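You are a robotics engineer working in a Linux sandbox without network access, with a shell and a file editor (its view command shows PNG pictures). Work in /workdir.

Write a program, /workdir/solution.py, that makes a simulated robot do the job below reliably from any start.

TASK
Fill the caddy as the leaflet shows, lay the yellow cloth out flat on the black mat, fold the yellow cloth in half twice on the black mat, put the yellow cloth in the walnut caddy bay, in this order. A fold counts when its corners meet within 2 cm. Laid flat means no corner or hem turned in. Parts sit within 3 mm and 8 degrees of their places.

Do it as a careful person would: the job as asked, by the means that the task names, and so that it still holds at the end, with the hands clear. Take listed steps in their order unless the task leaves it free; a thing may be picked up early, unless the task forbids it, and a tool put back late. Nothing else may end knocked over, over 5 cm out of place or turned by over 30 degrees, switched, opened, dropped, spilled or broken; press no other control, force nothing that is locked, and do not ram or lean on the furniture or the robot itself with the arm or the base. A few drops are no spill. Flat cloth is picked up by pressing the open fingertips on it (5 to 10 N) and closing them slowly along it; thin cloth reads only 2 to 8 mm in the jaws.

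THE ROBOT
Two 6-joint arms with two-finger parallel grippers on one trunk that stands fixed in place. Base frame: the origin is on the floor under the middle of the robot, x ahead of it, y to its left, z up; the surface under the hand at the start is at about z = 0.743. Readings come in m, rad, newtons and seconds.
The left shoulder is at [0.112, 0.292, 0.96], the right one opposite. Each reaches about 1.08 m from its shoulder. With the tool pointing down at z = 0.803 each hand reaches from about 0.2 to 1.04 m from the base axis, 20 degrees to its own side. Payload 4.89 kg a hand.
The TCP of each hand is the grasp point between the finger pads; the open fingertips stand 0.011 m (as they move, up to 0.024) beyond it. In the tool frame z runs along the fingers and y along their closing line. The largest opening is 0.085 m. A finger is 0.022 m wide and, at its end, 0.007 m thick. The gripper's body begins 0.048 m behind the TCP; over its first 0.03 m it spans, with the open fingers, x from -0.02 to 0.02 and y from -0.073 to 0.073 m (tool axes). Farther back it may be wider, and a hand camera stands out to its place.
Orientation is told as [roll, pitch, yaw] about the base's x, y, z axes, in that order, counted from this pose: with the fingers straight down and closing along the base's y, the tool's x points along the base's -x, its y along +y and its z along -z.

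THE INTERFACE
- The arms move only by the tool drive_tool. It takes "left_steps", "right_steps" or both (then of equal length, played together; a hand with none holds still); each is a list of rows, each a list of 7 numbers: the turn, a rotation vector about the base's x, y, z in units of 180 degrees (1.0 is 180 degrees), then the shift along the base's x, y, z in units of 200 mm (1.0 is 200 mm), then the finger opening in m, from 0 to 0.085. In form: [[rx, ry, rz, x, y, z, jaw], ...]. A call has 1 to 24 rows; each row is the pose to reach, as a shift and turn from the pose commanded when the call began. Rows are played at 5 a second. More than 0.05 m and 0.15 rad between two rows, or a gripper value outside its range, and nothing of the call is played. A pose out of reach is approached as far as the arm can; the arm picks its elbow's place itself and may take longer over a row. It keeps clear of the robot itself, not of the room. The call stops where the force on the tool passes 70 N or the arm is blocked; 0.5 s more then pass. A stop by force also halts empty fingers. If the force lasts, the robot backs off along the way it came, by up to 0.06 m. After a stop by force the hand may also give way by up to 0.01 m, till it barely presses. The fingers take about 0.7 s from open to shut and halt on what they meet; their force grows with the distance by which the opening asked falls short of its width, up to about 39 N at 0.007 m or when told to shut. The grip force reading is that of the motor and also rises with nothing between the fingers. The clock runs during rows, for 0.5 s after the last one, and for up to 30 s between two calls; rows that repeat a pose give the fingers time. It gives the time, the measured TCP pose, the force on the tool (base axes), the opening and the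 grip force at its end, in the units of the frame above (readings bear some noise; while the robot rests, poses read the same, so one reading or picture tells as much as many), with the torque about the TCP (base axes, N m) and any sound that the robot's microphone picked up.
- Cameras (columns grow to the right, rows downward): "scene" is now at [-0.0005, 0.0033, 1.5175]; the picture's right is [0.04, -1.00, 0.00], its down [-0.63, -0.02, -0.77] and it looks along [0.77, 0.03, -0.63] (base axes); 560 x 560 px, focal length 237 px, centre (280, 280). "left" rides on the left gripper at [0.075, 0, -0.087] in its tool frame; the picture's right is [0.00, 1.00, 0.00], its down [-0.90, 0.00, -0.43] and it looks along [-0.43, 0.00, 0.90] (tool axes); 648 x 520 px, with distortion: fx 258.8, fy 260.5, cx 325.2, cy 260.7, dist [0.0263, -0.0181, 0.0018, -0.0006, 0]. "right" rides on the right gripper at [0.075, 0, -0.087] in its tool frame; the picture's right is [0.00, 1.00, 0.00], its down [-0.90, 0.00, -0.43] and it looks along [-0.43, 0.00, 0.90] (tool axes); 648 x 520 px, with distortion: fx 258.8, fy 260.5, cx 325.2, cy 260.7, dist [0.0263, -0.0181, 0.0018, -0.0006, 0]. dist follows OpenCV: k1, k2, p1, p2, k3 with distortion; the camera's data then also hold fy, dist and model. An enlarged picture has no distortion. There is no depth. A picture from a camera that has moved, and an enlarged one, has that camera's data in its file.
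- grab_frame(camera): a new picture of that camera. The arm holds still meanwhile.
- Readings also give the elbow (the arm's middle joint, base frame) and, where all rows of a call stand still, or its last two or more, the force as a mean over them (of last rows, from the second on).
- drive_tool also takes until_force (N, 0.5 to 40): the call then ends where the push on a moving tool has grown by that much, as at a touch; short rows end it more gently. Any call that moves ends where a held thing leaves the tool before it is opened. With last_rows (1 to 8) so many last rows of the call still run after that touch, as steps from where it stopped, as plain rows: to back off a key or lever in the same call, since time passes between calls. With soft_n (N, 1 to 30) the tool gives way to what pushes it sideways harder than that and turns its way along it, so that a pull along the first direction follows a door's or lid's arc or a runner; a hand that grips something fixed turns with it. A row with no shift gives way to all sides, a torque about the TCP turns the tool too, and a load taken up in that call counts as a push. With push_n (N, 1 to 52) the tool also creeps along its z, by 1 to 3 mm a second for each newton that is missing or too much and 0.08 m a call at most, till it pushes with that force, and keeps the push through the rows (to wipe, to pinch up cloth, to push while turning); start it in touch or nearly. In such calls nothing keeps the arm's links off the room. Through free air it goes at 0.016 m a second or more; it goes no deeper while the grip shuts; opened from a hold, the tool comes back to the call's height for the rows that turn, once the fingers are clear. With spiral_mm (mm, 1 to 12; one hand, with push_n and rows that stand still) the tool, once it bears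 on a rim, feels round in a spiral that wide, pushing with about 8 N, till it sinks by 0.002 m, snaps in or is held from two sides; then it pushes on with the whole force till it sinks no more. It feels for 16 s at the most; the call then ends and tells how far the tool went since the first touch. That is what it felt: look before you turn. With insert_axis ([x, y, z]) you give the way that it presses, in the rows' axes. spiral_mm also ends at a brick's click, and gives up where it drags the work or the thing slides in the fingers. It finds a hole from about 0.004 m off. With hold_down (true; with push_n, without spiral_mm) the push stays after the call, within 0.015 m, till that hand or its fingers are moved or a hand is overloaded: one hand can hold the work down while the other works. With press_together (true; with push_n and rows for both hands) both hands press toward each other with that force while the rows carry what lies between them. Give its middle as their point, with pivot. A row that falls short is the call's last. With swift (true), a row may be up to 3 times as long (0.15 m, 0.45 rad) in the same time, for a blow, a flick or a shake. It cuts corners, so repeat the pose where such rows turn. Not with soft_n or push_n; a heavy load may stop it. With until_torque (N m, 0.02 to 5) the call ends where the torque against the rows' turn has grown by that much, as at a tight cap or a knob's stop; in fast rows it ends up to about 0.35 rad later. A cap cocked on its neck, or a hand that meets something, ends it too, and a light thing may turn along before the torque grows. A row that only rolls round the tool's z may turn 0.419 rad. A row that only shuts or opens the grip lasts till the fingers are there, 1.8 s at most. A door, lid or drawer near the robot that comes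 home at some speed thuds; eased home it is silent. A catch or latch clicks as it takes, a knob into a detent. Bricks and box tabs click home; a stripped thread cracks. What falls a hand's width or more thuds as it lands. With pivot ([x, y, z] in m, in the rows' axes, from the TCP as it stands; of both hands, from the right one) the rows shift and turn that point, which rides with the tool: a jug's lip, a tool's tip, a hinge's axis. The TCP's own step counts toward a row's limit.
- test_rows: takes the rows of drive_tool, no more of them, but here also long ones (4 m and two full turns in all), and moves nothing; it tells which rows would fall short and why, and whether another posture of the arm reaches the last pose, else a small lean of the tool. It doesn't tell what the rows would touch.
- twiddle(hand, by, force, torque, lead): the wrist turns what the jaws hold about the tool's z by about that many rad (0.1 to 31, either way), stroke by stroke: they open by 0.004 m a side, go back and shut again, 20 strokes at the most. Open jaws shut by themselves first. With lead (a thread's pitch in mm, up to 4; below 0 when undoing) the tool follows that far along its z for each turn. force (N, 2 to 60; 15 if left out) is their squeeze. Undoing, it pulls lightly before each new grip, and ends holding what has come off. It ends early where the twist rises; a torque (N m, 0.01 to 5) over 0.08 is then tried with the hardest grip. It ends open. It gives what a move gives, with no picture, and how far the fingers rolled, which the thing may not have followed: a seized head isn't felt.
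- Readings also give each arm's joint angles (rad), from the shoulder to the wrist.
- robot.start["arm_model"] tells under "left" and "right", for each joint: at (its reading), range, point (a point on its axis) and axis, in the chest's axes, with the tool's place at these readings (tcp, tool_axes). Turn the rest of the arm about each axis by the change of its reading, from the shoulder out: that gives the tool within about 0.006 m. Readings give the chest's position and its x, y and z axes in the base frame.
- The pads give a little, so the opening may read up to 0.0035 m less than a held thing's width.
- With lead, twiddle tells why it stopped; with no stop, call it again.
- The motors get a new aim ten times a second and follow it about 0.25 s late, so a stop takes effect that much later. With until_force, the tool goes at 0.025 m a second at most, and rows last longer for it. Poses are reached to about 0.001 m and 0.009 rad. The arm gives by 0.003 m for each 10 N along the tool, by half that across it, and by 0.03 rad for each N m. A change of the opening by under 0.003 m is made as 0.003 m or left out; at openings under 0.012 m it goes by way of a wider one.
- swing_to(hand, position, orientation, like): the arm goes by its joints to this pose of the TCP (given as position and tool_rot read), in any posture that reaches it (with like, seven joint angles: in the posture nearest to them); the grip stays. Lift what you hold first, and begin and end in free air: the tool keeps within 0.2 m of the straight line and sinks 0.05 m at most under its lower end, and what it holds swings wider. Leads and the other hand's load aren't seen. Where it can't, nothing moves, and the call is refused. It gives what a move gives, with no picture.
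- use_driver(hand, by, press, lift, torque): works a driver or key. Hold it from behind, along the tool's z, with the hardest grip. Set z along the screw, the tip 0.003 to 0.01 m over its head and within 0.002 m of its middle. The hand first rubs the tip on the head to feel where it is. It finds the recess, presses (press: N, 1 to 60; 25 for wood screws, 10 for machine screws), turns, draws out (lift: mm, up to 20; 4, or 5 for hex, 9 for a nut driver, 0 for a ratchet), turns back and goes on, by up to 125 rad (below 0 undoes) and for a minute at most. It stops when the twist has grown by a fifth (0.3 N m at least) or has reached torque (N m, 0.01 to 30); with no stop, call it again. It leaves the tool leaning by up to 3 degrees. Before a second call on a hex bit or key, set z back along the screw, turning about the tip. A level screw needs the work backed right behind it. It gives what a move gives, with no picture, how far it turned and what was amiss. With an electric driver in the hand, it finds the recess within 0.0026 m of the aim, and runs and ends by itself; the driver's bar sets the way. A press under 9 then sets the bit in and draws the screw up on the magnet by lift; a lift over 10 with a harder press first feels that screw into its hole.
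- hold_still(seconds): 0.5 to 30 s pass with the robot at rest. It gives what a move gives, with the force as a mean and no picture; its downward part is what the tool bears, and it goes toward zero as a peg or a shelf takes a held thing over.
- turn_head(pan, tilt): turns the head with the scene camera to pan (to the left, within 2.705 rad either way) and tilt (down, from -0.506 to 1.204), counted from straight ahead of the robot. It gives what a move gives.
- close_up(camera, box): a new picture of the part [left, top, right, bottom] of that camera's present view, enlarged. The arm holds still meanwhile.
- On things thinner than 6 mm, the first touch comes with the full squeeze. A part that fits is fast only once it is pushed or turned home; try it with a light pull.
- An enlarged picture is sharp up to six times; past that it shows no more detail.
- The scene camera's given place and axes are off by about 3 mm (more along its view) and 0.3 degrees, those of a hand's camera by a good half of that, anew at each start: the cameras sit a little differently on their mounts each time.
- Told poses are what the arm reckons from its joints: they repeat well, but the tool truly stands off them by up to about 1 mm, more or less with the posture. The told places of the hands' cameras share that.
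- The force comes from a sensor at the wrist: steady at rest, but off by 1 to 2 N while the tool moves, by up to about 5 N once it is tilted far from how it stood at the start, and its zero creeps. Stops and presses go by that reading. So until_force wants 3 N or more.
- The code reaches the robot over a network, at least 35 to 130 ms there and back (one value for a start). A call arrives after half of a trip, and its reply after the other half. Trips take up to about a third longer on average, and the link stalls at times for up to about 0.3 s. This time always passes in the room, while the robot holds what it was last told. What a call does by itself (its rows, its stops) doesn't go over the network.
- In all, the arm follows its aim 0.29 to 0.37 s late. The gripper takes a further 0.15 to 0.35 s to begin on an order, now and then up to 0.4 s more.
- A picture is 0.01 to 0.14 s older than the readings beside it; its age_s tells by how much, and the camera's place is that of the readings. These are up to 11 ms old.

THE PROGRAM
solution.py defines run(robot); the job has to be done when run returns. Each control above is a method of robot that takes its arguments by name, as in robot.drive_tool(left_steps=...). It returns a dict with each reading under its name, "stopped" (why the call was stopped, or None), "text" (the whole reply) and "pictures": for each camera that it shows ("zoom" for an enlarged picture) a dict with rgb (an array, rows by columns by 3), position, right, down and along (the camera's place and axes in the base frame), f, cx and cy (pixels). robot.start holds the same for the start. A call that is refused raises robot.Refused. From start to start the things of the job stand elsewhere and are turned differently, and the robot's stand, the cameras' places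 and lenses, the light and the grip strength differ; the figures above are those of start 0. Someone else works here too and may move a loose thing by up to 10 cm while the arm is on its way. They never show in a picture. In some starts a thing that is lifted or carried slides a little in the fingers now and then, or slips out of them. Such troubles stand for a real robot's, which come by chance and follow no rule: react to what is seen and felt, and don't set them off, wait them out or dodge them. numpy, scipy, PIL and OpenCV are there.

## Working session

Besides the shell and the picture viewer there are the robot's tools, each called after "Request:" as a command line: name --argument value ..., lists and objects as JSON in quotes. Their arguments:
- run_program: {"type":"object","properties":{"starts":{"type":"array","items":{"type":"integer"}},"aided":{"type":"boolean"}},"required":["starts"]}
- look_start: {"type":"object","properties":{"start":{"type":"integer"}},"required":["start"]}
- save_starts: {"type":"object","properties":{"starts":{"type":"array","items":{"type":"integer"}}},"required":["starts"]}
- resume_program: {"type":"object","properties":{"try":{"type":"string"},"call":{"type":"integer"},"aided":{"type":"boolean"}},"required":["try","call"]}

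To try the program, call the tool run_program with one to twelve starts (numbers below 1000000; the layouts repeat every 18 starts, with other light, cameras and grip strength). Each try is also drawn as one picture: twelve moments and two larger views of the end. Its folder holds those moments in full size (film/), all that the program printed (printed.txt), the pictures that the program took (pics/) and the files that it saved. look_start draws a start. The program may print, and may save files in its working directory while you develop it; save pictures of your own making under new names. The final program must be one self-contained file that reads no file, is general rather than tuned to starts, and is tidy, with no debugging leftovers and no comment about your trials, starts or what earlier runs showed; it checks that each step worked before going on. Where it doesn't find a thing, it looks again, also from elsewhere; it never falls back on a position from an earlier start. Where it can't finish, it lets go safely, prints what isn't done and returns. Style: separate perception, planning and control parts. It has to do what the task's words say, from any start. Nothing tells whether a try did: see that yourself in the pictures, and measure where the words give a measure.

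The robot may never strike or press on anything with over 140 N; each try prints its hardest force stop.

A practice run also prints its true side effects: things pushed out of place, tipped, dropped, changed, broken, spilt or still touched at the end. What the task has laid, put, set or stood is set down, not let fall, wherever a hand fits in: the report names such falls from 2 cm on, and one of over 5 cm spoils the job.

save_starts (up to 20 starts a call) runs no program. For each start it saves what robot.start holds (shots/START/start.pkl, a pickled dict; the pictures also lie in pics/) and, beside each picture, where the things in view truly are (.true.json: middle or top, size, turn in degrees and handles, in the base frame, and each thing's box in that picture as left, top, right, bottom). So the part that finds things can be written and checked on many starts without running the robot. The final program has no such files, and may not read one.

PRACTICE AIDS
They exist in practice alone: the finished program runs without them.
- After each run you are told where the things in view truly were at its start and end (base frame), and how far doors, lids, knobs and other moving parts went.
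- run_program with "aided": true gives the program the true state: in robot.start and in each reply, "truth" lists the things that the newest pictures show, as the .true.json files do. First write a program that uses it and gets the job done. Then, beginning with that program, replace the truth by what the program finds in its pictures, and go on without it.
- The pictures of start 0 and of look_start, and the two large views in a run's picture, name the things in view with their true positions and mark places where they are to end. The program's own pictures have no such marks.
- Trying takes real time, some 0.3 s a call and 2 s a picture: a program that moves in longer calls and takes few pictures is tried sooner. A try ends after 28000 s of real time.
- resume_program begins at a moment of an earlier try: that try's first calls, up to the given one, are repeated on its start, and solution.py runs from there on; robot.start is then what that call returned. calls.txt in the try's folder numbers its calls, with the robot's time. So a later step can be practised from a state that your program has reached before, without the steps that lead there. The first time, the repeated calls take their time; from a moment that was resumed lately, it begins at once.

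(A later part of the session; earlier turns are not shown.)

```bash
cd /workdir; cat src/b4_cloth.py
```

```text
# =============================================================================
# Perception: the cloth
# =============================================================================

def cloth_mask(view, palest=-0.42):
    """Where a picture shows the yellow cloth, also where it is so bright that its red is clipped."""
    red, blue, _ = colours(view)
    yellow = (blue < palest) & (red > 0.03) & (red < 0.1 - 0.28 * blue) & (red < 0.33)
    glaring = (view.rgb[..., 0] > 238) & (blue < -0.33) & (red < 0.1)
    return cv2.morphologyEx((yellow | glaring).astype(np.uint8), cv2.MORPH_CLOSE, np.ones((5, 5), np.uint8))


def mottle(light, inside, finest):
    """The fine pattern of a picture at even contrast, in the part that counts."""
    def blur(image, sigma):
        return cv2.GaussianBlur(image * inside, (0, 0), sigma) / (cv2.GaussianBlur(inside, (0, 0), sigma) + 1e-4)

    detail = blur(light, finest) - blur(light, 3.5 * finest)
    return inside * detail / np.sqrt(blur(detail ** 2, 4.3 * finest) + 1e-5)


def weave(view):
    """The cloth's mottle, the part of the picture where it counts, and the cloth's mask."""
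    mask = cloth_mask(view) * (1 if view.hidden is None else 1 - view.hidden)
    inside = cv2.erode(mask, np.ones((5, 5), np.uint8)).astype(np.float32)
    return np.dstack([mottle(view.shades[..., :2].mean(2), inside, 0.85), inside, mask.astype(np.float32)])


def largest_patch(mask):
    count, labels, stats, _ = cv2.connectedComponentsWithStats(mask.astype(np.uint8))
    return labels == (1 + np.argmax(stats[1:, cv2.CC_STAT_AREA]) if count > 1 else -1)


def disc(radius):
    return cv2.getStructuringElement(cv2.MORPH_ELLIPSE, (2 * radius + 1,) * 2)


class Relief:
    """The cloth from above, matched between two pictures: where it lies, and how high above the ground."""

    def __init__(self, views, bench, centre, half):
        self.views, self.grid = views, Grid.around(centre, half, 0.0015)
        feet = self.grid.points(0.0)
        self.ground = ground_z(bench, feet[..., :2])
        levels = TABLE_Z + np.concatenate([np.arange(-0.001, 0.02, 0.001), np.arange(0.02, 0.075, 0.0018)])
        weaves = [weave(view) for view in views]
        scores = np.array([self._match(weaves, z) for z in levels])
        best = scores.max(0)
        sure = best > max(0.3, 0.55 * np.median(best[best > 0.3]) if best.max() > 0.3 else 0.0)
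        self.mask = largest_patch(ndimage.binary_fill_holes(cv2.morphologyEx(
            cv2.morphologyEx(sure.astype(np.uint8), cv2.MORPH_OPEN, disc(1)), cv2.MORPH_CLOSE, disc(4))))
        nearest = ndimage.distance_transform_edt(~sure, return_distances=False, return_indices=True)
        top = ndimage.median_filter(levels[scores.argmax(0)][tuple(nearest)], 5)
        self.top = ndimage.gaussian_filter(top, 2)
        self.height = np.where(self.mask, top - self.ground, 0.0).astype(np.float32)
        self.seen = np.all([view.shows(view.project(self.grid.points(MAT_Z)), 3) for view in views], axis=0)
        contours, _ = cv2.findContours(self.mask.astype(np.uint8), cv2.RETR_EXTERNAL, cv2.CHAIN_APPROX_NONE)
        self.outline = even_loop(self.grid.to_xy(contours[0][:, 0]), 0.002) if contours else np.zeros((0, 2))

    def _match(self, weaves, z):
        coarse = Grid(self.grid.low, self.grid.low + self.grid.step * (np.array(self.grid.shape) + 8), self.grid.step * 8)
        cells = np.float32(np.indices(self.grid.shape)[::-1].transpose(1, 2, 0) / 8)
        first, second = (sample(image, cv2.remap(np.float32(view.project(coarse.points(z))), cells, None, cv2.INTER_LINEAR))
                         for view, image in zip(self.views, weaves))
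        both = first[..., 1] * second[..., 1]
        sums = cv2.GaussianBlur(np.dstack([first[..., 0] * second[..., 0], first[..., 0] ** 2 * both, second[..., 0] ** 2 * both]),
                                (0, 0), 3.0)
        likeness = sums[..., 0] / np.sqrt(sums[..., 1] * sums[..., 2] + 0.001)
        return np.where(np.minimum(first[..., 2], second[..., 2]) > 0.5, likeness, -1.0).astype(np.float32)

    @property
    def share(self):
        """The area covered, as a share of the whole cloth's."""
        return float(self.mask.sum()) * (self.grid.step / CLOTH_SIDE) ** 2

    @property
    def is_cut_off(self):
        return bool(np.any(self.mask & ~ndimage.binary_erosion(self.seen, iterations=3)))

    @property
    def middle(self):
        return self.grid.to_xy(ndimage.center_of_mass(self.mask)[::-1])

    def at(self, image, xy):
        return sample(image.astype(np.float32), self.grid.to_pixels(xy))

    def surface(self, xy):
        return self.at(self.top, xy)

    def heights(self, xy):
        """The cloth's heights at those of these places that it covers."""
        inside = self.at(self.mask, xy) > 0.99
        return self.at(self.height, xy)[inside] if inside.any() else np.zeros(1)


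def even_loop(points, step):
    """A closed line, smoothed and marked at even steps, running counterclockwise."""
    points = ndimage.gaussian_filter1d(points, 1.2, axis=0, mode="wrap")
    points = points if cv2.contourArea(np.float32(points), oriented=True) > 0 else points[::-1]
    loop = np.vstack([points, points[:1]])
    marks = np.concatenate([[0.0], np.cumsum(np.linalg.norm(np.diff(loop, axis=0), axis=1))])
    return np.column_stack([np.interp(np.arange(0, marks[-1], step), marks, column) for column in loop.T])


@dataclass
class Corner:
    """A point that sticks out of the cloth's outline, its two edges, and how unlike a free flat corner it is."""
    tip: np.ndarray
    edges: np.ndarray
    angle: float
    height: float
    flaw: float

    @property
    def inward(self):
        return unit(self.edges.sum(0))


def find_corners(relief):
    """The corners of the cloth's outline, the cleanest first."""
    outline, reach = relief.outline, 22
    if len(outline) < 4 * reach:
        return []
    sharpness = sum(np.sum((np.roll(outline, k, 0) + np.roll(outline, -k, 0) - 2 * outline) * inward_normals(outline), 1) / k
                    for k in (5, 10, 18))
    corners = []
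    for index in np.flatnonzero((sharpness == ndimage.maximum_filter1d(sharpness, 21, mode="wrap")) & (sharpness > 0.003)):
        tip = outline[index]
        sides = [outline[(index + way * np.arange(3, reach)) % len(outline)] for way in (1, -1)]
        edges = np.array([unit(side[-6:].mean(0) - side[:3].mean(0)) for side in sides])
        crooked = max(np.abs((side - side.mean(0)) @ across(edge)).max() for side, edge in zip(sides, edges))
        angle = (bearing(edges[1]) - bearing(edges[0])) % (2 * np.pi)
        steps = np.arange(0.003, 0.045, 0.003)
        wedge = tip + np.array([a * edges[0] + b * edges[1] for a in steps for b in steps if a + b < 0.055])
        if angle > 2.6 or relief.at(relief.seen, tip + np.array([heading(a) * 0.012 for a in range(6)])).min() < 0.5:
            continue
        heights = relief.heights(wedge)
        height = float(np.percentile(heights, 80))
        blunt = max(np.abs((tip - side.mean(0)) @ across(edge)) for side, edge in zip(sides, edges))
        flaw = abs(angle - np.pi / 2) / 0.4 + crooked / 0.004 + blunt / 0.006 + max(0.0, height - 0.003) / 0.006
        corners.append(Corner(tip, edges, float(angle), height, float(flaw)))
    return sorted(corners, key=lambda corner: corner.flaw)


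def inward_normals(outline):
    tangents = np.roll(outline, -4, 0) - np.roll(outline, 4, 0)
    return tangents[:, ::-1] * (-1, 1) / np.maximum(np.linalg.norm(tangents, axis=1, keepdims=True), 1e-9)


@dataclass
class Hem:
    """A straight stretch of the cloth's outline, with the cloth on its left."""
    ends: np.ndarray
    share: float

    @property
    def length(self):
        return dist(*self.ends)

    @property
    def along(self):
        return unit(self.ends[1] - self.ends[0])

    @property
    def inward(self):
        return across(self.along)


def find_hems(relief, shortest=0.19):
    """The long straight stretches that bound the cloth."""
    outline = relief.outline
    depths = outline @ heading(np.radians(np.arange(360)))
    weights = np.exp(-((depths.max(0) - depths) / 0.005) ** 2)
    support = weights.sum(0)
    hems = []
    for index in np.flatnonzero((support == ndimage.maximum_filter1d(support, 51, mode="wrap")) & (support > 25)):
        along = heading(np.radians(index + 90))
        near = outline[depths[:, index] > depths[:, index].max() - 0.009]
        line = np.average(outline, axis=0, weights=weights[:, index])
        stations = (near - line) @ along
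        if np.ptp(stations) > shortest:
            hems.append(Hem(line + np.outer([stations.min(), stations.max()], along), len(near) * 0.002 / np.ptp(stations)))
    return hems


@dataclass
class Square:
    """Where the cloth would lie if it were flat, the points of it nearest the four corners, and its gaps by side."""
    pose: Pose
    tips: np.ndarray
    gaps: np.ndarray

    @property
    def corners(self):
        return self.pose.to_base(corners_of((0, 0), (CLOTH_SIDE, CLOTH_SIDE), 0.0))[:, :2]

    def outward(self, side):
        return heading(bearing(self.pose.axes[:, 0]) + (side - 1) * np.pi / 2)


def fit_square(relief, doubt):
    """The square of the cloth's size that holds its outline and touches it along the greatest length.

    The edge that faces along the plane vector doubt counts for less.
    """
    outline = relief.outline
    weights = 1 - 0.6 * np.maximum(-inward_normals(outline) @ doubt, 0)
    rough = np.radians(cv2.minAreaRect(np.float32(outline))[2])
    fits = []
    for angle in rough + np.radians(np.arange(-12, 12.1, 0.5)):
        score, centre = 0.0, np.zeros(2)
        for axis in (heading(angle), heading(angle + np.pi / 2)):
            places = outline @ axis
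            middles = (places.min() + places.max()) / 2 + np.arange(-0.07, 0.07, 0.0005)
            beyond = np.abs(places - middles[:, None]) - CLOTH_SIDE / 2
            scores = np.sum(weights * np.exp(-(beyond / 0.003) ** 2) - 3 * (beyond > 0.005), axis=1)
            score, centre = score + scores.max(), centre + axis * middles[scores.argmax()]
        fits.append((score, level_pose(*centre, wrap(angle, np.pi / 2))))
    pose = max(fits, key=lambda fit: fit[0])[1]
    corners = pose.to_base(corners_of((0, 0), (CLOTH_SIDE, CLOTH_SIDE), 0.0))[:, :2]
    sides = np.linspace(corners, np.roll(corners, -1, 0), 41, axis=1)
    tips = outline[np.argmax(outline @ (corners - pose.p[:2]).T, axis=0)]
    return Square(pose, tips, spatial.cKDTree(outline).query(sides)[0])


def is_flat(square, relief):
    return relief.share > 0.99 and square.gaps[:, 0].max() < 0.008 and square.gaps.max() < 0.013


def is_on_mat(points, mat, overhang=0.002):
    return bool(np.all(np.abs(mat.to_local(np.insert(points, 2, 0.0, axis=1))[:, :2]) < MAT_SIDE / 2 + overhang))


def is_in_bay(points, caddy):
    return bool(np.all(np.abs(caddy.to_local(np.insert(points, 2, 0.0, axis=1))[:, :2] - BAY_CENTRE) < np.array(BAY_SIZE) / 2 + 0.012))


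def corner_near(view, frame, expected, height=0.001):
    """The outline's corner near a point of a frame, from its two edges, which run along the axes this high over the mat."""
    mask, signs, corner = cloth_mask(view, palest=-0.25).astype(np.float32), np.sign(expected), []
    for axis in range(2):
        depths, insets = np.meshgrid(np.arange(-0.04, 0.04, 0.00025), np.linspace(0.01, 0.04, 9))
        points = expected + signs * np.dstack([depths, -insets])[..., ::1 - 2 * axis]
        covered = sample(mask, view.project(frame.to_base(np.insert(points, 2, MAT_Z + height, axis=2))))
        corner.append(expected[axis] + signs[axis] * (np.median(covered.sum(1)) * 0.00025 - 0.04))
    return np.array(corner)


def flat_corners(relief, square):
    """The exact corners of the flat cloth, counterclockwise."""
    local = [np.mean([corner_near(view, square.pose, expected) for view in relief.views], axis=0)
             for expected in corners_of((0, 0), (CLOTH_SIDE, CLOTH_SIDE), 0.0)[:, :2]]
    return square.pose.to_base(np.insert(local, 2, 0.0, axis=1))[:, :2]


def weave_map(views, frame, centre, half, surface):
    """The cloth's mottle round a point of a frame, at a millimetre a pixel; surface gives the cloth's z at any places."""
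    points = frame.to_base(Grid.around(centre, half, 0.001).points(0.0))
    points[..., 2] = surface(points[..., :2])
    maps = []
    for view in views:
        pixels = view.project(points)
        inside = cv2.erode(np.float32(sample(np.float32(cloth_mask(view, palest=-0.25)), pixels) > 0.9), np.ones((3, 3)))
        light = cv2.GaussianBlur(view.shades[..., :2].mean(2), (0, 0), 0.35 * dist(pixels[0, 0], pixels[0, 1]))
        maps.append(mottle(sample(light, pixels), inside, 0.7))
    total = np.sum(maps, axis=0)
    return np.float32(total / np.sqrt(np.sum(total ** 2) / (np.count_nonzero(total) + 1) + 1e-6))


@dataclass
class Pattern:
    """The relief of the flat cloth, its corners and the way it faces: by their mottle the corners are known again."""
    relief: Relief
    corners: np.ndarray
    yaw: float = 0.0

    def turned(self, angle):
        return replace(self, yaw=self.yaw + angle)

    def corner_near(self, views, frame, expected, surface):
        """The corner of the topmost layer near a point of a frame, with whose axes it runs; or None.

        A square at the corner is matched together with a strip along either edge, since a wrinkle may cross the other.
        """
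        signs = np.sign(expected)
        seen = weave_map(views, frame, expected - 0.045 * signs, 0.08, surface)
        corner = self.corners[np.argmax(self.corners @ turn_z(self.yaw)[:2, :2] @ signs)]
        patches = [weave_map(self.relief.views, level_pose(*corner, self.yaw + skew), -0.045 * signs, 0.04, self.relief.surface)
                   for skew in np.linspace(-0.25, 0.25, 17)]
        depths = np.abs(Grid.around(-0.045 * signs, 0.04, 0.001).points(0.0)[..., :2])
        square, *strips = (np.all(depths < size, axis=2) for size in ((0.035, 0.035), (0.029, 0.075), (0.075, 0.029)))
        weights = [np.float32(square / square.sum() + strip / strip.sum()) / 2 for strip in strips]
        scores = np.max([cv2.matchTemplate(seen, patch * weight, cv2.TM_CCORR) for patch in patches for weight in weights], axis=0)
        note('match', score=round(float(scores.max()), 2))
        return expected + np.argwhere(scores == scores.max())[0] * 0.001 - 0.04 if scores.max() > 0.33 else None


@dataclass
class Stack:
    """The box round the folded cloth and the share of it that is covered.

    The open corners lie toward +x and +y of the box, spread so far apart.
    """
    pose: Pose
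    size: np.ndarray
    fill: float
    spread: float

    @property
    def corners(self):
        return self.pose.to_base(corners_of((0, 0), self.size, 0.0))[:, :2]

    @property
    def is_a_quarter(self):
        return bool(np.all(np.abs(self.size - CLOTH_SIDE / 2) < 0.016)) and self.fill > 0.9


def outermost(relief, frame, near, ways):
    """The cloth's points near a point of a frame that stick out the most along each of these ways."""
    points = Grid.around(near, 0.035, 0.0005).points(0.0)
    places = frame.to_base(points)
    places[..., 2] = relief.at(relief.ground, frame.p) + 0.005
    covered = np.min([sample(np.float32(cloth_mask(view)), view.project(places)) for view in relief.views], axis=0) > 0.5
    xy = np.vstack([points[largest_patch(covered)][:, :2], near - 0.035 * np.sign(near)])
    return xy[np.argmax(xy @ np.transpose(ways), axis=0)]


def measure_stack(relief, pattern, facing):
    """The stack whose box faces about this way; pattern is that of its topmost layer.

    The corners of the lower layers count as far as they stick out.
    """
    yaw = facing + wrap(np.radians(cv2.minAreaRect(np.float32(relief.outline))[2]) - facing, np.pi / 2)
    low, high = np.percentile(relief.outline @ turn_z(yaw)[:2, :2], (3, 97), axis=0)
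    pose, size = level_pose(*turn_z(yaw)[:2, :2] @ (low + high) / 2, yaw), high - low
    tips = outermost(relief, pose, size / 2, [(1.0, 0.3), (0.3, 1.0)])
    top = pattern.corner_near(relief.views, pose, size / 2, relief.surface)
    note('stack', top=top is not None and (top * 1000).round().tolist(), tips=(tips * 1000).round().tolist(),
         true=[(pose.to_local(c)[:2] * 1000).round().tolist() for c in SPY[0].things.get('yellow cloth', {}).get('own_corners', [])])
    spread = np.inf
    if top is not None:
        curl = np.median(relief.heights(pose.to_base(Grid.around(top - 0.006, 0.004, 0.001).points(0.0))[..., :2])) - 0.002
        spread = spatial.distance.pdist([(*top, max(curl, 0.0)), *np.insert(tips, 2, 0.0, axis=1)]).max()
    return Stack(pose, size, relief.share * CLOTH_SIDE ** 2 / np.prod(size), spread)
```

```bash
cd /workdir; cat src/f_cloth.py src/c_control.py
```

```text
# =============================================================================
# The job, third stage: laying the cloth out flat
# =============================================================================

STROKE_JAW, STROKE_FORCE = 0.008, 4
TIME_LIMIT = 3000.0


def gaze(rig, hand, spot, lean, distance):
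    """The pose from which a hand's camera looks past its fingers at a spot on the mat."""
    axes = tool_axes(-OUTWARD[hand] * np.pi / 2, lean)
    eye = at_height(spot, MAT_Z) - distance * axes @ unit([-0.12, 0.0, 1.0])
    return Pose(eye - axes @ rig.mount[hand].p, axes)


def scan(rig, world, hand, spot, half=0.24, distance=0.46):
    """The relief of the cloth round a spot, from two pictures of a free hand's camera."""
    arm = rig.arm[hand]
    outward = heading(arm.azimuth(at_height(spot, MAT_Z)))
    for extra in np.arange(0.0, 0.9, 0.04):
        poses = [gaze(rig, hand, spot, outward * extra + (side * 0.13, 0.0), distance) for side in (1, -1)]
        if arm.reaches(*poses) and all(rig.gap({hand: (pose, MAX_JAW)}) > 0.03 for pose in poses):
            break
    views = []
    for pose in sorted(poses, key=lambda pose: dist(pose.p, rig.aim[hand].p)):
        rig.move({hand: [risen(rig, hand, TRAVEL_Z), pose]}, jaw=MAX_JAW, speed=0.24, spin=0.72, settle=2)
        views.append(rig.zoom(hand, corners_of(spot[:2], (1.7 * half, 1.7 * half), MAT_Z)))
    return Relief(views, world.bench, spot, half)


def locate_cloth(rig, world):
    """The middle of the cloth as the scene camera sees it."""
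    step_aside(rig, *HANDS)
    table = world.bench.mat.to_base(corners_of((0.1, 0.0), (0.7, 1.25), TABLE_Z))
    view = rig.zoom("scene", table)
    patch = largest_patch(cloth_mask(view) & silhouette(view, level_pose(0, 0, 0), [table], grow=15))
    if patch.sum() < 150:
        raise Unfinished("the cloth was not found")
    return view.on_plane(np.argwhere(patch)[:, ::-1], MAT_Z + 0.01).mean(0)[:2]


def has_cloth(rig, hand):
    return rig.jaw[hand] == 0 and rig.width(hand) > 0.0007


def run_script(rig, steps):
    """Plays steps one after the other. Returns whether none was stopped and the cloth stayed in the hands."""
    for step in steps:
        stopped = rig.perform(step)
        if stopped or not all(has_cloth(rig, hand) for hand in step.holding):
            note('script', step=[s is step for s in steps].index(True), stopped=stopped, w=[rig.width(h) for h in HANDS])
            return False
    return True


def pinch_up(rig, holds):
    """Presses the open fingertips on the cloth and closes them along it. Returns whether all these hands got it."""
    ways = {}
    for hold in holds:
        hand, rig.jaw[hold.hand] = hold.hand, hold.pinch.jaw
        over = lifted_to(rig.arm[hand], hold.pose, TRAVEL_Z - 0.03)
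        ways[hand] = [risen(rig, hand, TRAVEL_Z - 0.03), over, hold.pose.raised(hold.pinch.top + 0.02)]
    if rig.move(ways) or rig.move({hold.hand: hold.pose.raised(0.008) for hold in holds}, speed=0.06):
        return False
    shares = (1, 1, 1, 1, 1, *np.linspace(1, 0, 7)[1:], 0, 0)
    rig.play({hold.hand: [(rig.aim[hold.hand], hold.pinch.jaw * share) for share in shares] for hold in holds}, push_n=7)
    note('pinch', w=[(h.hand, rig.width(h.hand), round((rig.pose(h.hand).p[2] - h.pose.p[2]) * 1000, 1), round(h.pinch.flaw, 1)) for h in holds])
    rig.move({hold.hand: [rig.aim[hold.hand].raised(rise) for rise in (0.0025, 0.003, 0.0035, 0.03)] for hold in holds}, speed=0.1)
    return all(has_cloth(rig, hold.hand) for hold in holds)


def release(rig, world, *hands):
    """Lets the cloth go and draws these hands clear; cloth that hangs high is first lowered onto the mat."""
    high = {hand: rig.aim[hand] for hand in hands if has_cloth(rig, hand) and fingertips(rig.aim[hand])[2] > MAT_Z + 0.085}
    if high:
        shift = at_height(world.bench.mat.p, MAT_Z + 0.05) - np.mean([fingertips(pose) for pose in high.values()], axis=0)
        rig.move({hand: [within_reach(rig.arm[hand], pose.shifted(shift * (1, 1, drop))) for drop in (0, 1)]
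                  for hand, pose in high.items()}, speed=0.12)
    rig.set_jaws(hands, 0.03, rows=3)
    backed = {hand: rig.aim[hand].shifted(-0.035 * rig.aim[hand].axes[:, 2]) for hand in hands}
    rig.move({hand: [pose, lifted_to(rig.arm[hand], pose, pose.p[2] + 0.04)] for hand, pose in backed.items()}, speed=0.15)


def carry(rig, path, speed):
    """Leads both hands through a path of pose pairs. Returns whether they got there with the cloth."""
    return run_script(rig, [Step({hand: [poses[hand] for poses in path] for hand in HANDS}, speed=speed, holding=HANDS)])


def drag_out(rig, world, hold):
    """Lets the cloth hang from one hand and draws it out over the mat, toward that hand's side."""
    hand, mat, arm = hold.hand, world.bench.mat, rig.arm[hold.hand]
    tail, head = (mat.to_base([x, y * OUTWARD[hand], 0.0])[:2] for x, y in ((0.05, -0.15), (-0.1, 0.2)))
    yaw = bearing(tail - head) + hold.twist
    start = over_fingertips(arm, at_height(fingertips(rig.aim[hand]), MAT_Z + 0.3), yaw_and_lean(rig.aim[hand].axes)[0])
    path = [over_fingertips(arm, at_height(tail + share * (head - tail), MAT_Z + z), yaw)
            for share, z in ((0.0, 0.42), (0.05, 0.38), (0.55, 0.19), (1.0, 0.07))]
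    step_aside(rig, *(other for other in HANDS if other != hand))
    rig.move({hand: [start, path[0]]}, speed=0.22, settle=2)
    note('hanging', F=rig.force(hand).round().tolist(), w=rig.width(hand))
    if has_cloth(rig, hand):
        rig.move({hand: path[1:]}, speed=0.16)
    return tail + 0.3 * (head - tail)


def stretch(rig):
    """Draws the hands apart till the cloth between them is taut. Returns their span."""
    line = unit(rig.aim[LEFT].p - rig.aim[RIGHT].p) * (1, 1, 0)
    room_left = (CLOTH_SIDE * 1.42 - hands_span(rig)) / 2
    rig.move({hand: rig.aim[hand].shifted(line * OUTWARD[hand] * room_left) for hand in HANDS}, speed=0.025, until_force=3.5)
    return hands_span(rig)


def hands_span(rig):
    return dist(*(fingertips(rig.pose(hand)) for hand in HANDS))


def lay(rig, world, plan):
    """Lifts the cloth by two holds, stretches it if it is slack, and draws it down over the mat.

    Returns the span held; None where the cloth was not laid.
    """
    mat, arms = world.bench.mat, rig.arm
    if not carry(rig, raising_path(arms, rig.aim, mat.p, HANG_Z), speed=0.2):
        return None
    span = hands_span(rig)
    if plan.slack:
        span = stretch(rig) - 0.014
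        turned = pair_poses(arms, mat.p, np.pi / 2, span, HANG_Z, plan.yaws(span))
        if path_is_clear(arms, [rig.aim, turned], world.obstacles()) and not carry(rig, [turned], speed=0.22):
            return None
        span = stretch(rig) - 0.004
    steps = plan_laying(arms, rig.aim, plan, span, mat, world.obstacles())
    note('stretched', span=round(span, 3), w=[rig.width(h) for h in HANDS], way=plan.way, steps=bool(steps))
    return span if steps and all(has_cloth(rig, hand) for hand in HANDS) and run_script(rig, steps) else None


def stroke(rig, presses):
    """Presses the nearly shut fingertips lightly on something and draws it along."""
    ways = {hand: [risen(rig, hand, TRAVEL_Z - 0.03), lifted_to(rig.arm[hand], press.pose, TRAVEL_Z - 0.05),
                   press.pose.raised(press.top + 0.015)] for hand, press in presses.items()}
    touches = {hand: press.pose.raised(0.005) for hand, press in presses.items()}
    if not (rig.move(ways, jaw=STROKE_JAW) or rig.move(touches, speed=0.06)):
        count = int(max(np.linalg.norm(press.shift) for press in presses.values()) / 0.02) + 2
        paths = [np.linspace(press.tautening, press.shift, count) for press in presses.values()]
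        starts = {hand: rig.aim[hand].p for hand in presses}
        for goals in zip(*paths):
            if any(abs(rig.force(hand)[2] / STROKE_FORCE - 1) > 0.45 for hand in presses):
                rig.play({hand: [(rig.aim[hand], STROKE_JAW)] * 4 for hand in presses}, push_n=STROKE_FORCE)
            rig.move({hand: Pose(at_height(starts[hand] + goal, rig.aim[hand].p[2]), rig.aim[hand].axes)
                      for hand, goal in zip(presses, goals)}, speed=0.025, until_force=15)
            note('leg', F=('S' if rig.reading['stopped'] else '') + '/'.join('%d,%d' % (np.hypot(*rig.force(h)[:2]), rig.force(h)[2]) for h in presses))
    rig.move({hand: risen(rig, hand, MAT_Z + 0.12) for hand in presses})


def survey_cloth(rig, world, spot, hands=HANDS):
    """The cloth's relief, seen by the nearest of these hands: round a spot, or else wherever the cloth is found."""
    for _ in range(3):
        viewer = min(hands, key=lambda hand: dist(rig.arm[hand].base[:2], spot))
        step_aside(rig, *(hand for hand in hands if hand != viewer))
        relief = scan(rig, world, viewer, spot)
        if relief.share < 0.03:
            spot = locate_cloth(rig, world)
        elif relief.is_cut_off and dist(relief.middle, spot) > 0.04:
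            spot = relief.middle
        else:
            return relief
    raise Unfinished("the cloth could not be seen well")


def open_up(rig, world, relief, anchor, doubt):
    """One step from a heap toward an open cloth.

    Returns the hold that is kept, if any, where the cloth lies, and the way in which its edge last held faces.
    """
    free = [hand for hand in HANDS if anchor is None or hand != anchor.hand]
    anchor = anchor and replace(anchor, pose=rig.aim[anchor.hand], cost=0.0)
    plan, singles = plan_opening(rig.arm, relief, anchor, doubt, world.bench.mat, world.obstacles())
    chosen = [plan.holds[hand] for hand in free] if plan else [
        hold for hold in singles if rig.gap({hold.hand: (hold.pose, PINCH_JAW)}) > 0.015][:1]
    note(('pair' if plan.holds[LEFT].pinch.jaw == PINCH_JAW else 'hem') if plan else 'kite', relief=relief, pinches=[hold.pinch for hold in chosen], cost=plan and round(plan.cost, 1))
    step_aside(rig, *(hand for hand in free if hand not in [hold.hand for hold in chosen]))
    if not chosen or not pinch_up(rig, chosen):
        release(rig, world, *(free if chosen else HANDS))
        tried = unit(np.mean([hold.pinch.spot for hold in chosen], axis=0) - relief.middle) if chosen else doubt
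        return anchor if chosen else None, relief.middle, tried
    if plan:
        span = lay(rig, world, plan)
        chosen = sorted((hold for hold in plan.holds.values() if has_cloth(rig, hold.hand)), key=lambda hold: hold.pinch.flaw)
        if span or len(chosen) != 1:
            keep = chosen[0] if chosen and span and span > CLOTH_SIDE else None
            release(rig, world, *(hand for hand in HANDS if keep is None or hand != keep.hand))
            return keep, world.bench.mat.p[:2], np.array([plan.way, 0.0])
    elif anchor is not None:
        release(rig, world, anchor.hand)
    spot = drag_out(rig, world, chosen[0])
    return chosen[0] if has_cloth(rig, chosen[0].hand) else None, spot, np.zeros(2)


def spread_out(rig, world):
    """Lays the cloth out flat on the mat. Returns its pattern."""
    mat, obstacles = world.bench.mat, world.obstacles()
    anchor, spot, lack, doubt = None, locate_cloth(rig, world), np.inf, np.zeros(2)
    while rig.reading["time"] < TIME_LIMIT:
        relief = survey_cloth(rig, world, spot, [hand for hand in HANDS if anchor is None or hand != anchor.hand])
        presses = None
        if anchor is None and relief.share > 0.55:
            square = fit_square(relief, doubt)
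            if is_flat(square, relief) and is_on_mat(square.corners, mat):
                note('flat', relief=relief, gaps=[int(g * 1000) for g in square.gaps.max(1)])
                return Pattern(relief, flat_corners(relief, square))
            if is_flat(square, relief):
                presses = plan_centring(rig.arm, relief, square, mat, obstacles)
            elif square.gaps.mean() < 0.9 * lack and square.gaps[:, 3:-3].max(1).min() < 0.012:
                presses = plan_stroke(rig.arm, relief, square, obstacles)
        if presses:
            note('stroke', relief=relief, gaps=[int(g * 1000) for g in square.gaps.max(1)], presses=presses)
            stroke(rig, presses)
            spot, lack = mat.p[:2], square.gaps.mean()
        else:
            anchor, spot, doubt = open_up(rig, world, relief, anchor, doubt)
            lack = np.inf
    raise Unfinished("the time for the cloth ran out")


# =============================================================================
# Control: moves, grips and pictures
# =============================================================================

ROW_TIME = 0.2
MAX_ROWS = 24
ARM_GAP = 0.008
GIVE = 0.0003  # how far the arm gives along the tool, in m for each N


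class Rig:
    """The robot's controls in terms of absolute poses."""

    def __init__(self, robot):
        self.robot = robot
        self.reading = robot.start
        chest = np.array(self.reading["chest position"])
        self.arm = {hand: ArmModel(robot.start["arm_model"][hand], chest) for hand in HANDS}
        self.aim = {hand: self.pose(hand) for hand in HANDS}
        self.jaw = {hand: min(self.width(hand), MAX_JAW) for hand in HANDS}
        self.lens = {camera: View(picture, camera) for camera, picture in robot.start["pictures"].items()}
        self.mount = {hand: self.pose(hand).inverse() @ self.lens[hand].pose for hand in HANDS}
        self.errors = {}
        self.gains = {camera: grey_gain(self.lens["scene"].rgb) for camera in self.lens}

    def pose(self, hand):
        axes = Rotation.from_euler("xyz", self.reading[hand + "_tool_rot"]).as_matrix() @ FINGERS_DOWN
        return Pose(np.array(self.reading[hand + "_position"], float), axes)

    def width(self, hand):
        return self.reading[hand + "_width"]

    def force(self, hand):
        return np.array(self.reading[hand + "_wrist_force"], float)

    def play(self, rows, least_gap=ARM_GAP, **options):
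        """Plays {hand: [(pose, jaw), ...]}. Returns why it was stopped, or None."""
        if self.crowding(rows, least_gap):
            return "the arms would meet"
        first, count = 0, len(next(iter(rows.values())))
        while first < count:
            part = {hand: path[first:first + MAX_ROWS] for hand, path in rows.items()}
            empty = [hand for hand in HANDS if self.width(hand) < self.jaw[hand] + 0.0007]
            steps = {hand + "_steps": [self._row(hand, *row) for row in path] for hand, path in part.items()}
            self.reading = self.robot.drive_tool(**steps, **options)
            stopped = self.reading["stopped"]
            short = False
            for hand, path in part.items():
                aim, self.jaw[hand] = path[-1]
                miss = dist(aim.p, self.pose(hand).p)
                short |= miss > 0.015 and "push_n" not in options
                self.aim[hand] = self.pose(hand) if stopped or miss > 0.004 else aim
                if "push_n" in options and not stopped:
                    self.aim[hand] = self.pose(hand).raised(-GIVE * self.force(hand)[2])
            let_go = re.search(r"row (\d+) \((\w+) hand\): the held thing left", stopped or "")
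            if let_go and let_go[2] in empty:
                first += max(1, int(let_go[1]) - 1)
            elif stopped or short:
                return stopped or "the arm fell short"
            else:
                first += MAX_ROWS
        return None

    def gap(self, row):
        """The gap between the arms with the hands of {hand: (pose, jaw)} there and any other where it is."""
        return capsule_gap(*(self.arm[hand].capsules(*row.get(hand, (self.aim[hand], self.jaw[hand]))) for hand in HANDS))

    def crowding(self, rows, least_gap):
        """Whether these rows bring the arms too near each other."""
        least = min(least_gap, self.gap({}) - 0.003)
        return any(self.gap(dict(zip(rows, row))) < least for row in zip(*rows.values()))

    def _row(self, hand, pose, jaw):
        origin = self.aim[hand]
        rotvec = Rotation.from_matrix(pose.axes @ origin.axes.T).as_rotvec()
        return [float(x) for x in (*rotvec / np.pi, *(pose.p - origin.p) / 0.2, np.clip(jaw, 0.0, MAX_JAW))]

    def rows_through(self, ways, speed, spin):
        """Rows that lead each hand through its poses; the hands pass their n-th poses together."""
        rows = {hand: [self.aim[hand]] for hand in ways}
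        for stage in zip(*ways.values()):
            legs = [(self.arm[hand], rows[hand][-1], goal) for hand, goal in zip(ways, stage)]
            seconds = max(max(dist(a.p, b.p) / speed, arm.turning(a, b) / spin) for arm, a, b in legs)
            for hand, (arm, a, b) in zip(ways, legs):
                rows[hand] += arm.between(a, b, max(1, int(np.ceil(seconds / ROW_TIME - 1e-6))))
        return {hand: path[1:] for hand, path in rows.items()}

    def move(self, ways, jaw=None, speed=0.22, spin=0.65, settle=0, **options):
        """Moves {hand: pose or list of poses}. Returns why it was stopped, or None."""
        ways = {hand: way if isinstance(way, list) else [way] for hand, way in ways.items()}
        rows = self.rows_through(ways, speed, spin)
        jaws = {hand: self.jaw[hand] if jaw is None else jaw for hand in ways}
        return self.play({hand: [(pose, jaws[hand]) for pose in path + path[-1:] * settle]
                          for hand, path in rows.items()}, **options)

    def perform(self, step):
        """Plays a step of a script. Returns why it was stopped, or None."""
        paths = self.rows_through(step.ways, step.speed, 0.65)
        shutting = any(jaw < self.jaw[hand] for hand, jaw in step.jaws.items())
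        rows = {}
        for hand in step.ways | step.jaws:
            path = paths.get(hand, [self.aim[hand]] * len(next(iter(paths.values()), [])))
            path = self.arm[hand].between(self.aim[hand], path[-1], 4) if shutting else path
            jaw = step.jaws.get(hand, self.jaw[hand])
            jaws = np.linspace(max(jaw, self.jaw[hand]), jaw, len(path) + 1)[1:]
            rows[hand] = list(zip(path, jaws)) + [(path[-1] if path else self.aim[hand], jaw)] * step.settle
        return self.play(rows, least_gap=0.001)

    def can_follow(self, stages):
        """Whether the robot finds these {hand: (pose, jaw)} in reach and clear of its own body."""
        picks = np.unique(np.linspace(0, len(stages) - 1, MAX_ROWS).round().astype(int))
        steps = {hand + "_steps": [self._row(hand, *stages[n][hand]) for n in picks] for hand in HANDS}
        return "fall short" not in self.robot.test_rows(**steps)["text"]

    def trim(self, hand, pose, tolerance=0.0004):
        """Takes out what is left between the measured pose and this one."""
        for _ in range(3):
            if dist(self.pose(hand).p, pose.p) < tolerance:
                break
            self.aim[hand] = self.pose(hand)
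            self.move({hand: pose}, settle=1)

    def set_jaws(self, hands, jaw, rows=2):
        return self.play({hand: [(self.aim[hand], jaw)] * rows for hand in hands})

    def _view(self, picture, camera):
        view = View(picture, camera).corrected(self.errors)
        view.gain = self.gains[camera]
        if camera in HANDS:
            view.hidden = own_hand_mask(view, self.pose(camera), self.width(camera))
        return view

    def lens_at(self, camera, tool=None):
        """The camera's whole view as it stands, or as it would with its hand at this pose."""
        lens = copy.copy(self.lens[camera])
        if camera in HANDS:
            lens.pose = (tool or self.pose(camera)) @ self.mount[camera]
        return lens.corrected(self.errors)

    def zoom(self, camera, points, margin=0.0):
        """An enlarged picture that holds these points of the base frame, as far as the camera sees them."""
        lens = self.lens_at(camera)
        pixels = np.clip(lens.project(points).reshape(-1, 2), 0, lens.size)
        half = np.max((np.ptp(pixels, axis=0) / 2 + margin) / lens.size).clip(1 / 12, 0.45) * lens.size
        centre = np.clip((pixels.min(0) + pixels.max(0)) / 2, half, lens.size - half)
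        box = [int(n) for n in (*centre - half, *centre + half)]
        return self._view(self.robot.close_up(camera=camera, box=box)["pictures"]["zoom"], camera)

    def turn_head(self, pan, tilt):
        self.reading = self.robot.turn_head(pan=pan, tilt=tilt)
        self.lens["scene"] = View(self.robot.grab_frame(camera="scene")["pictures"]["scene"], "scene")
```

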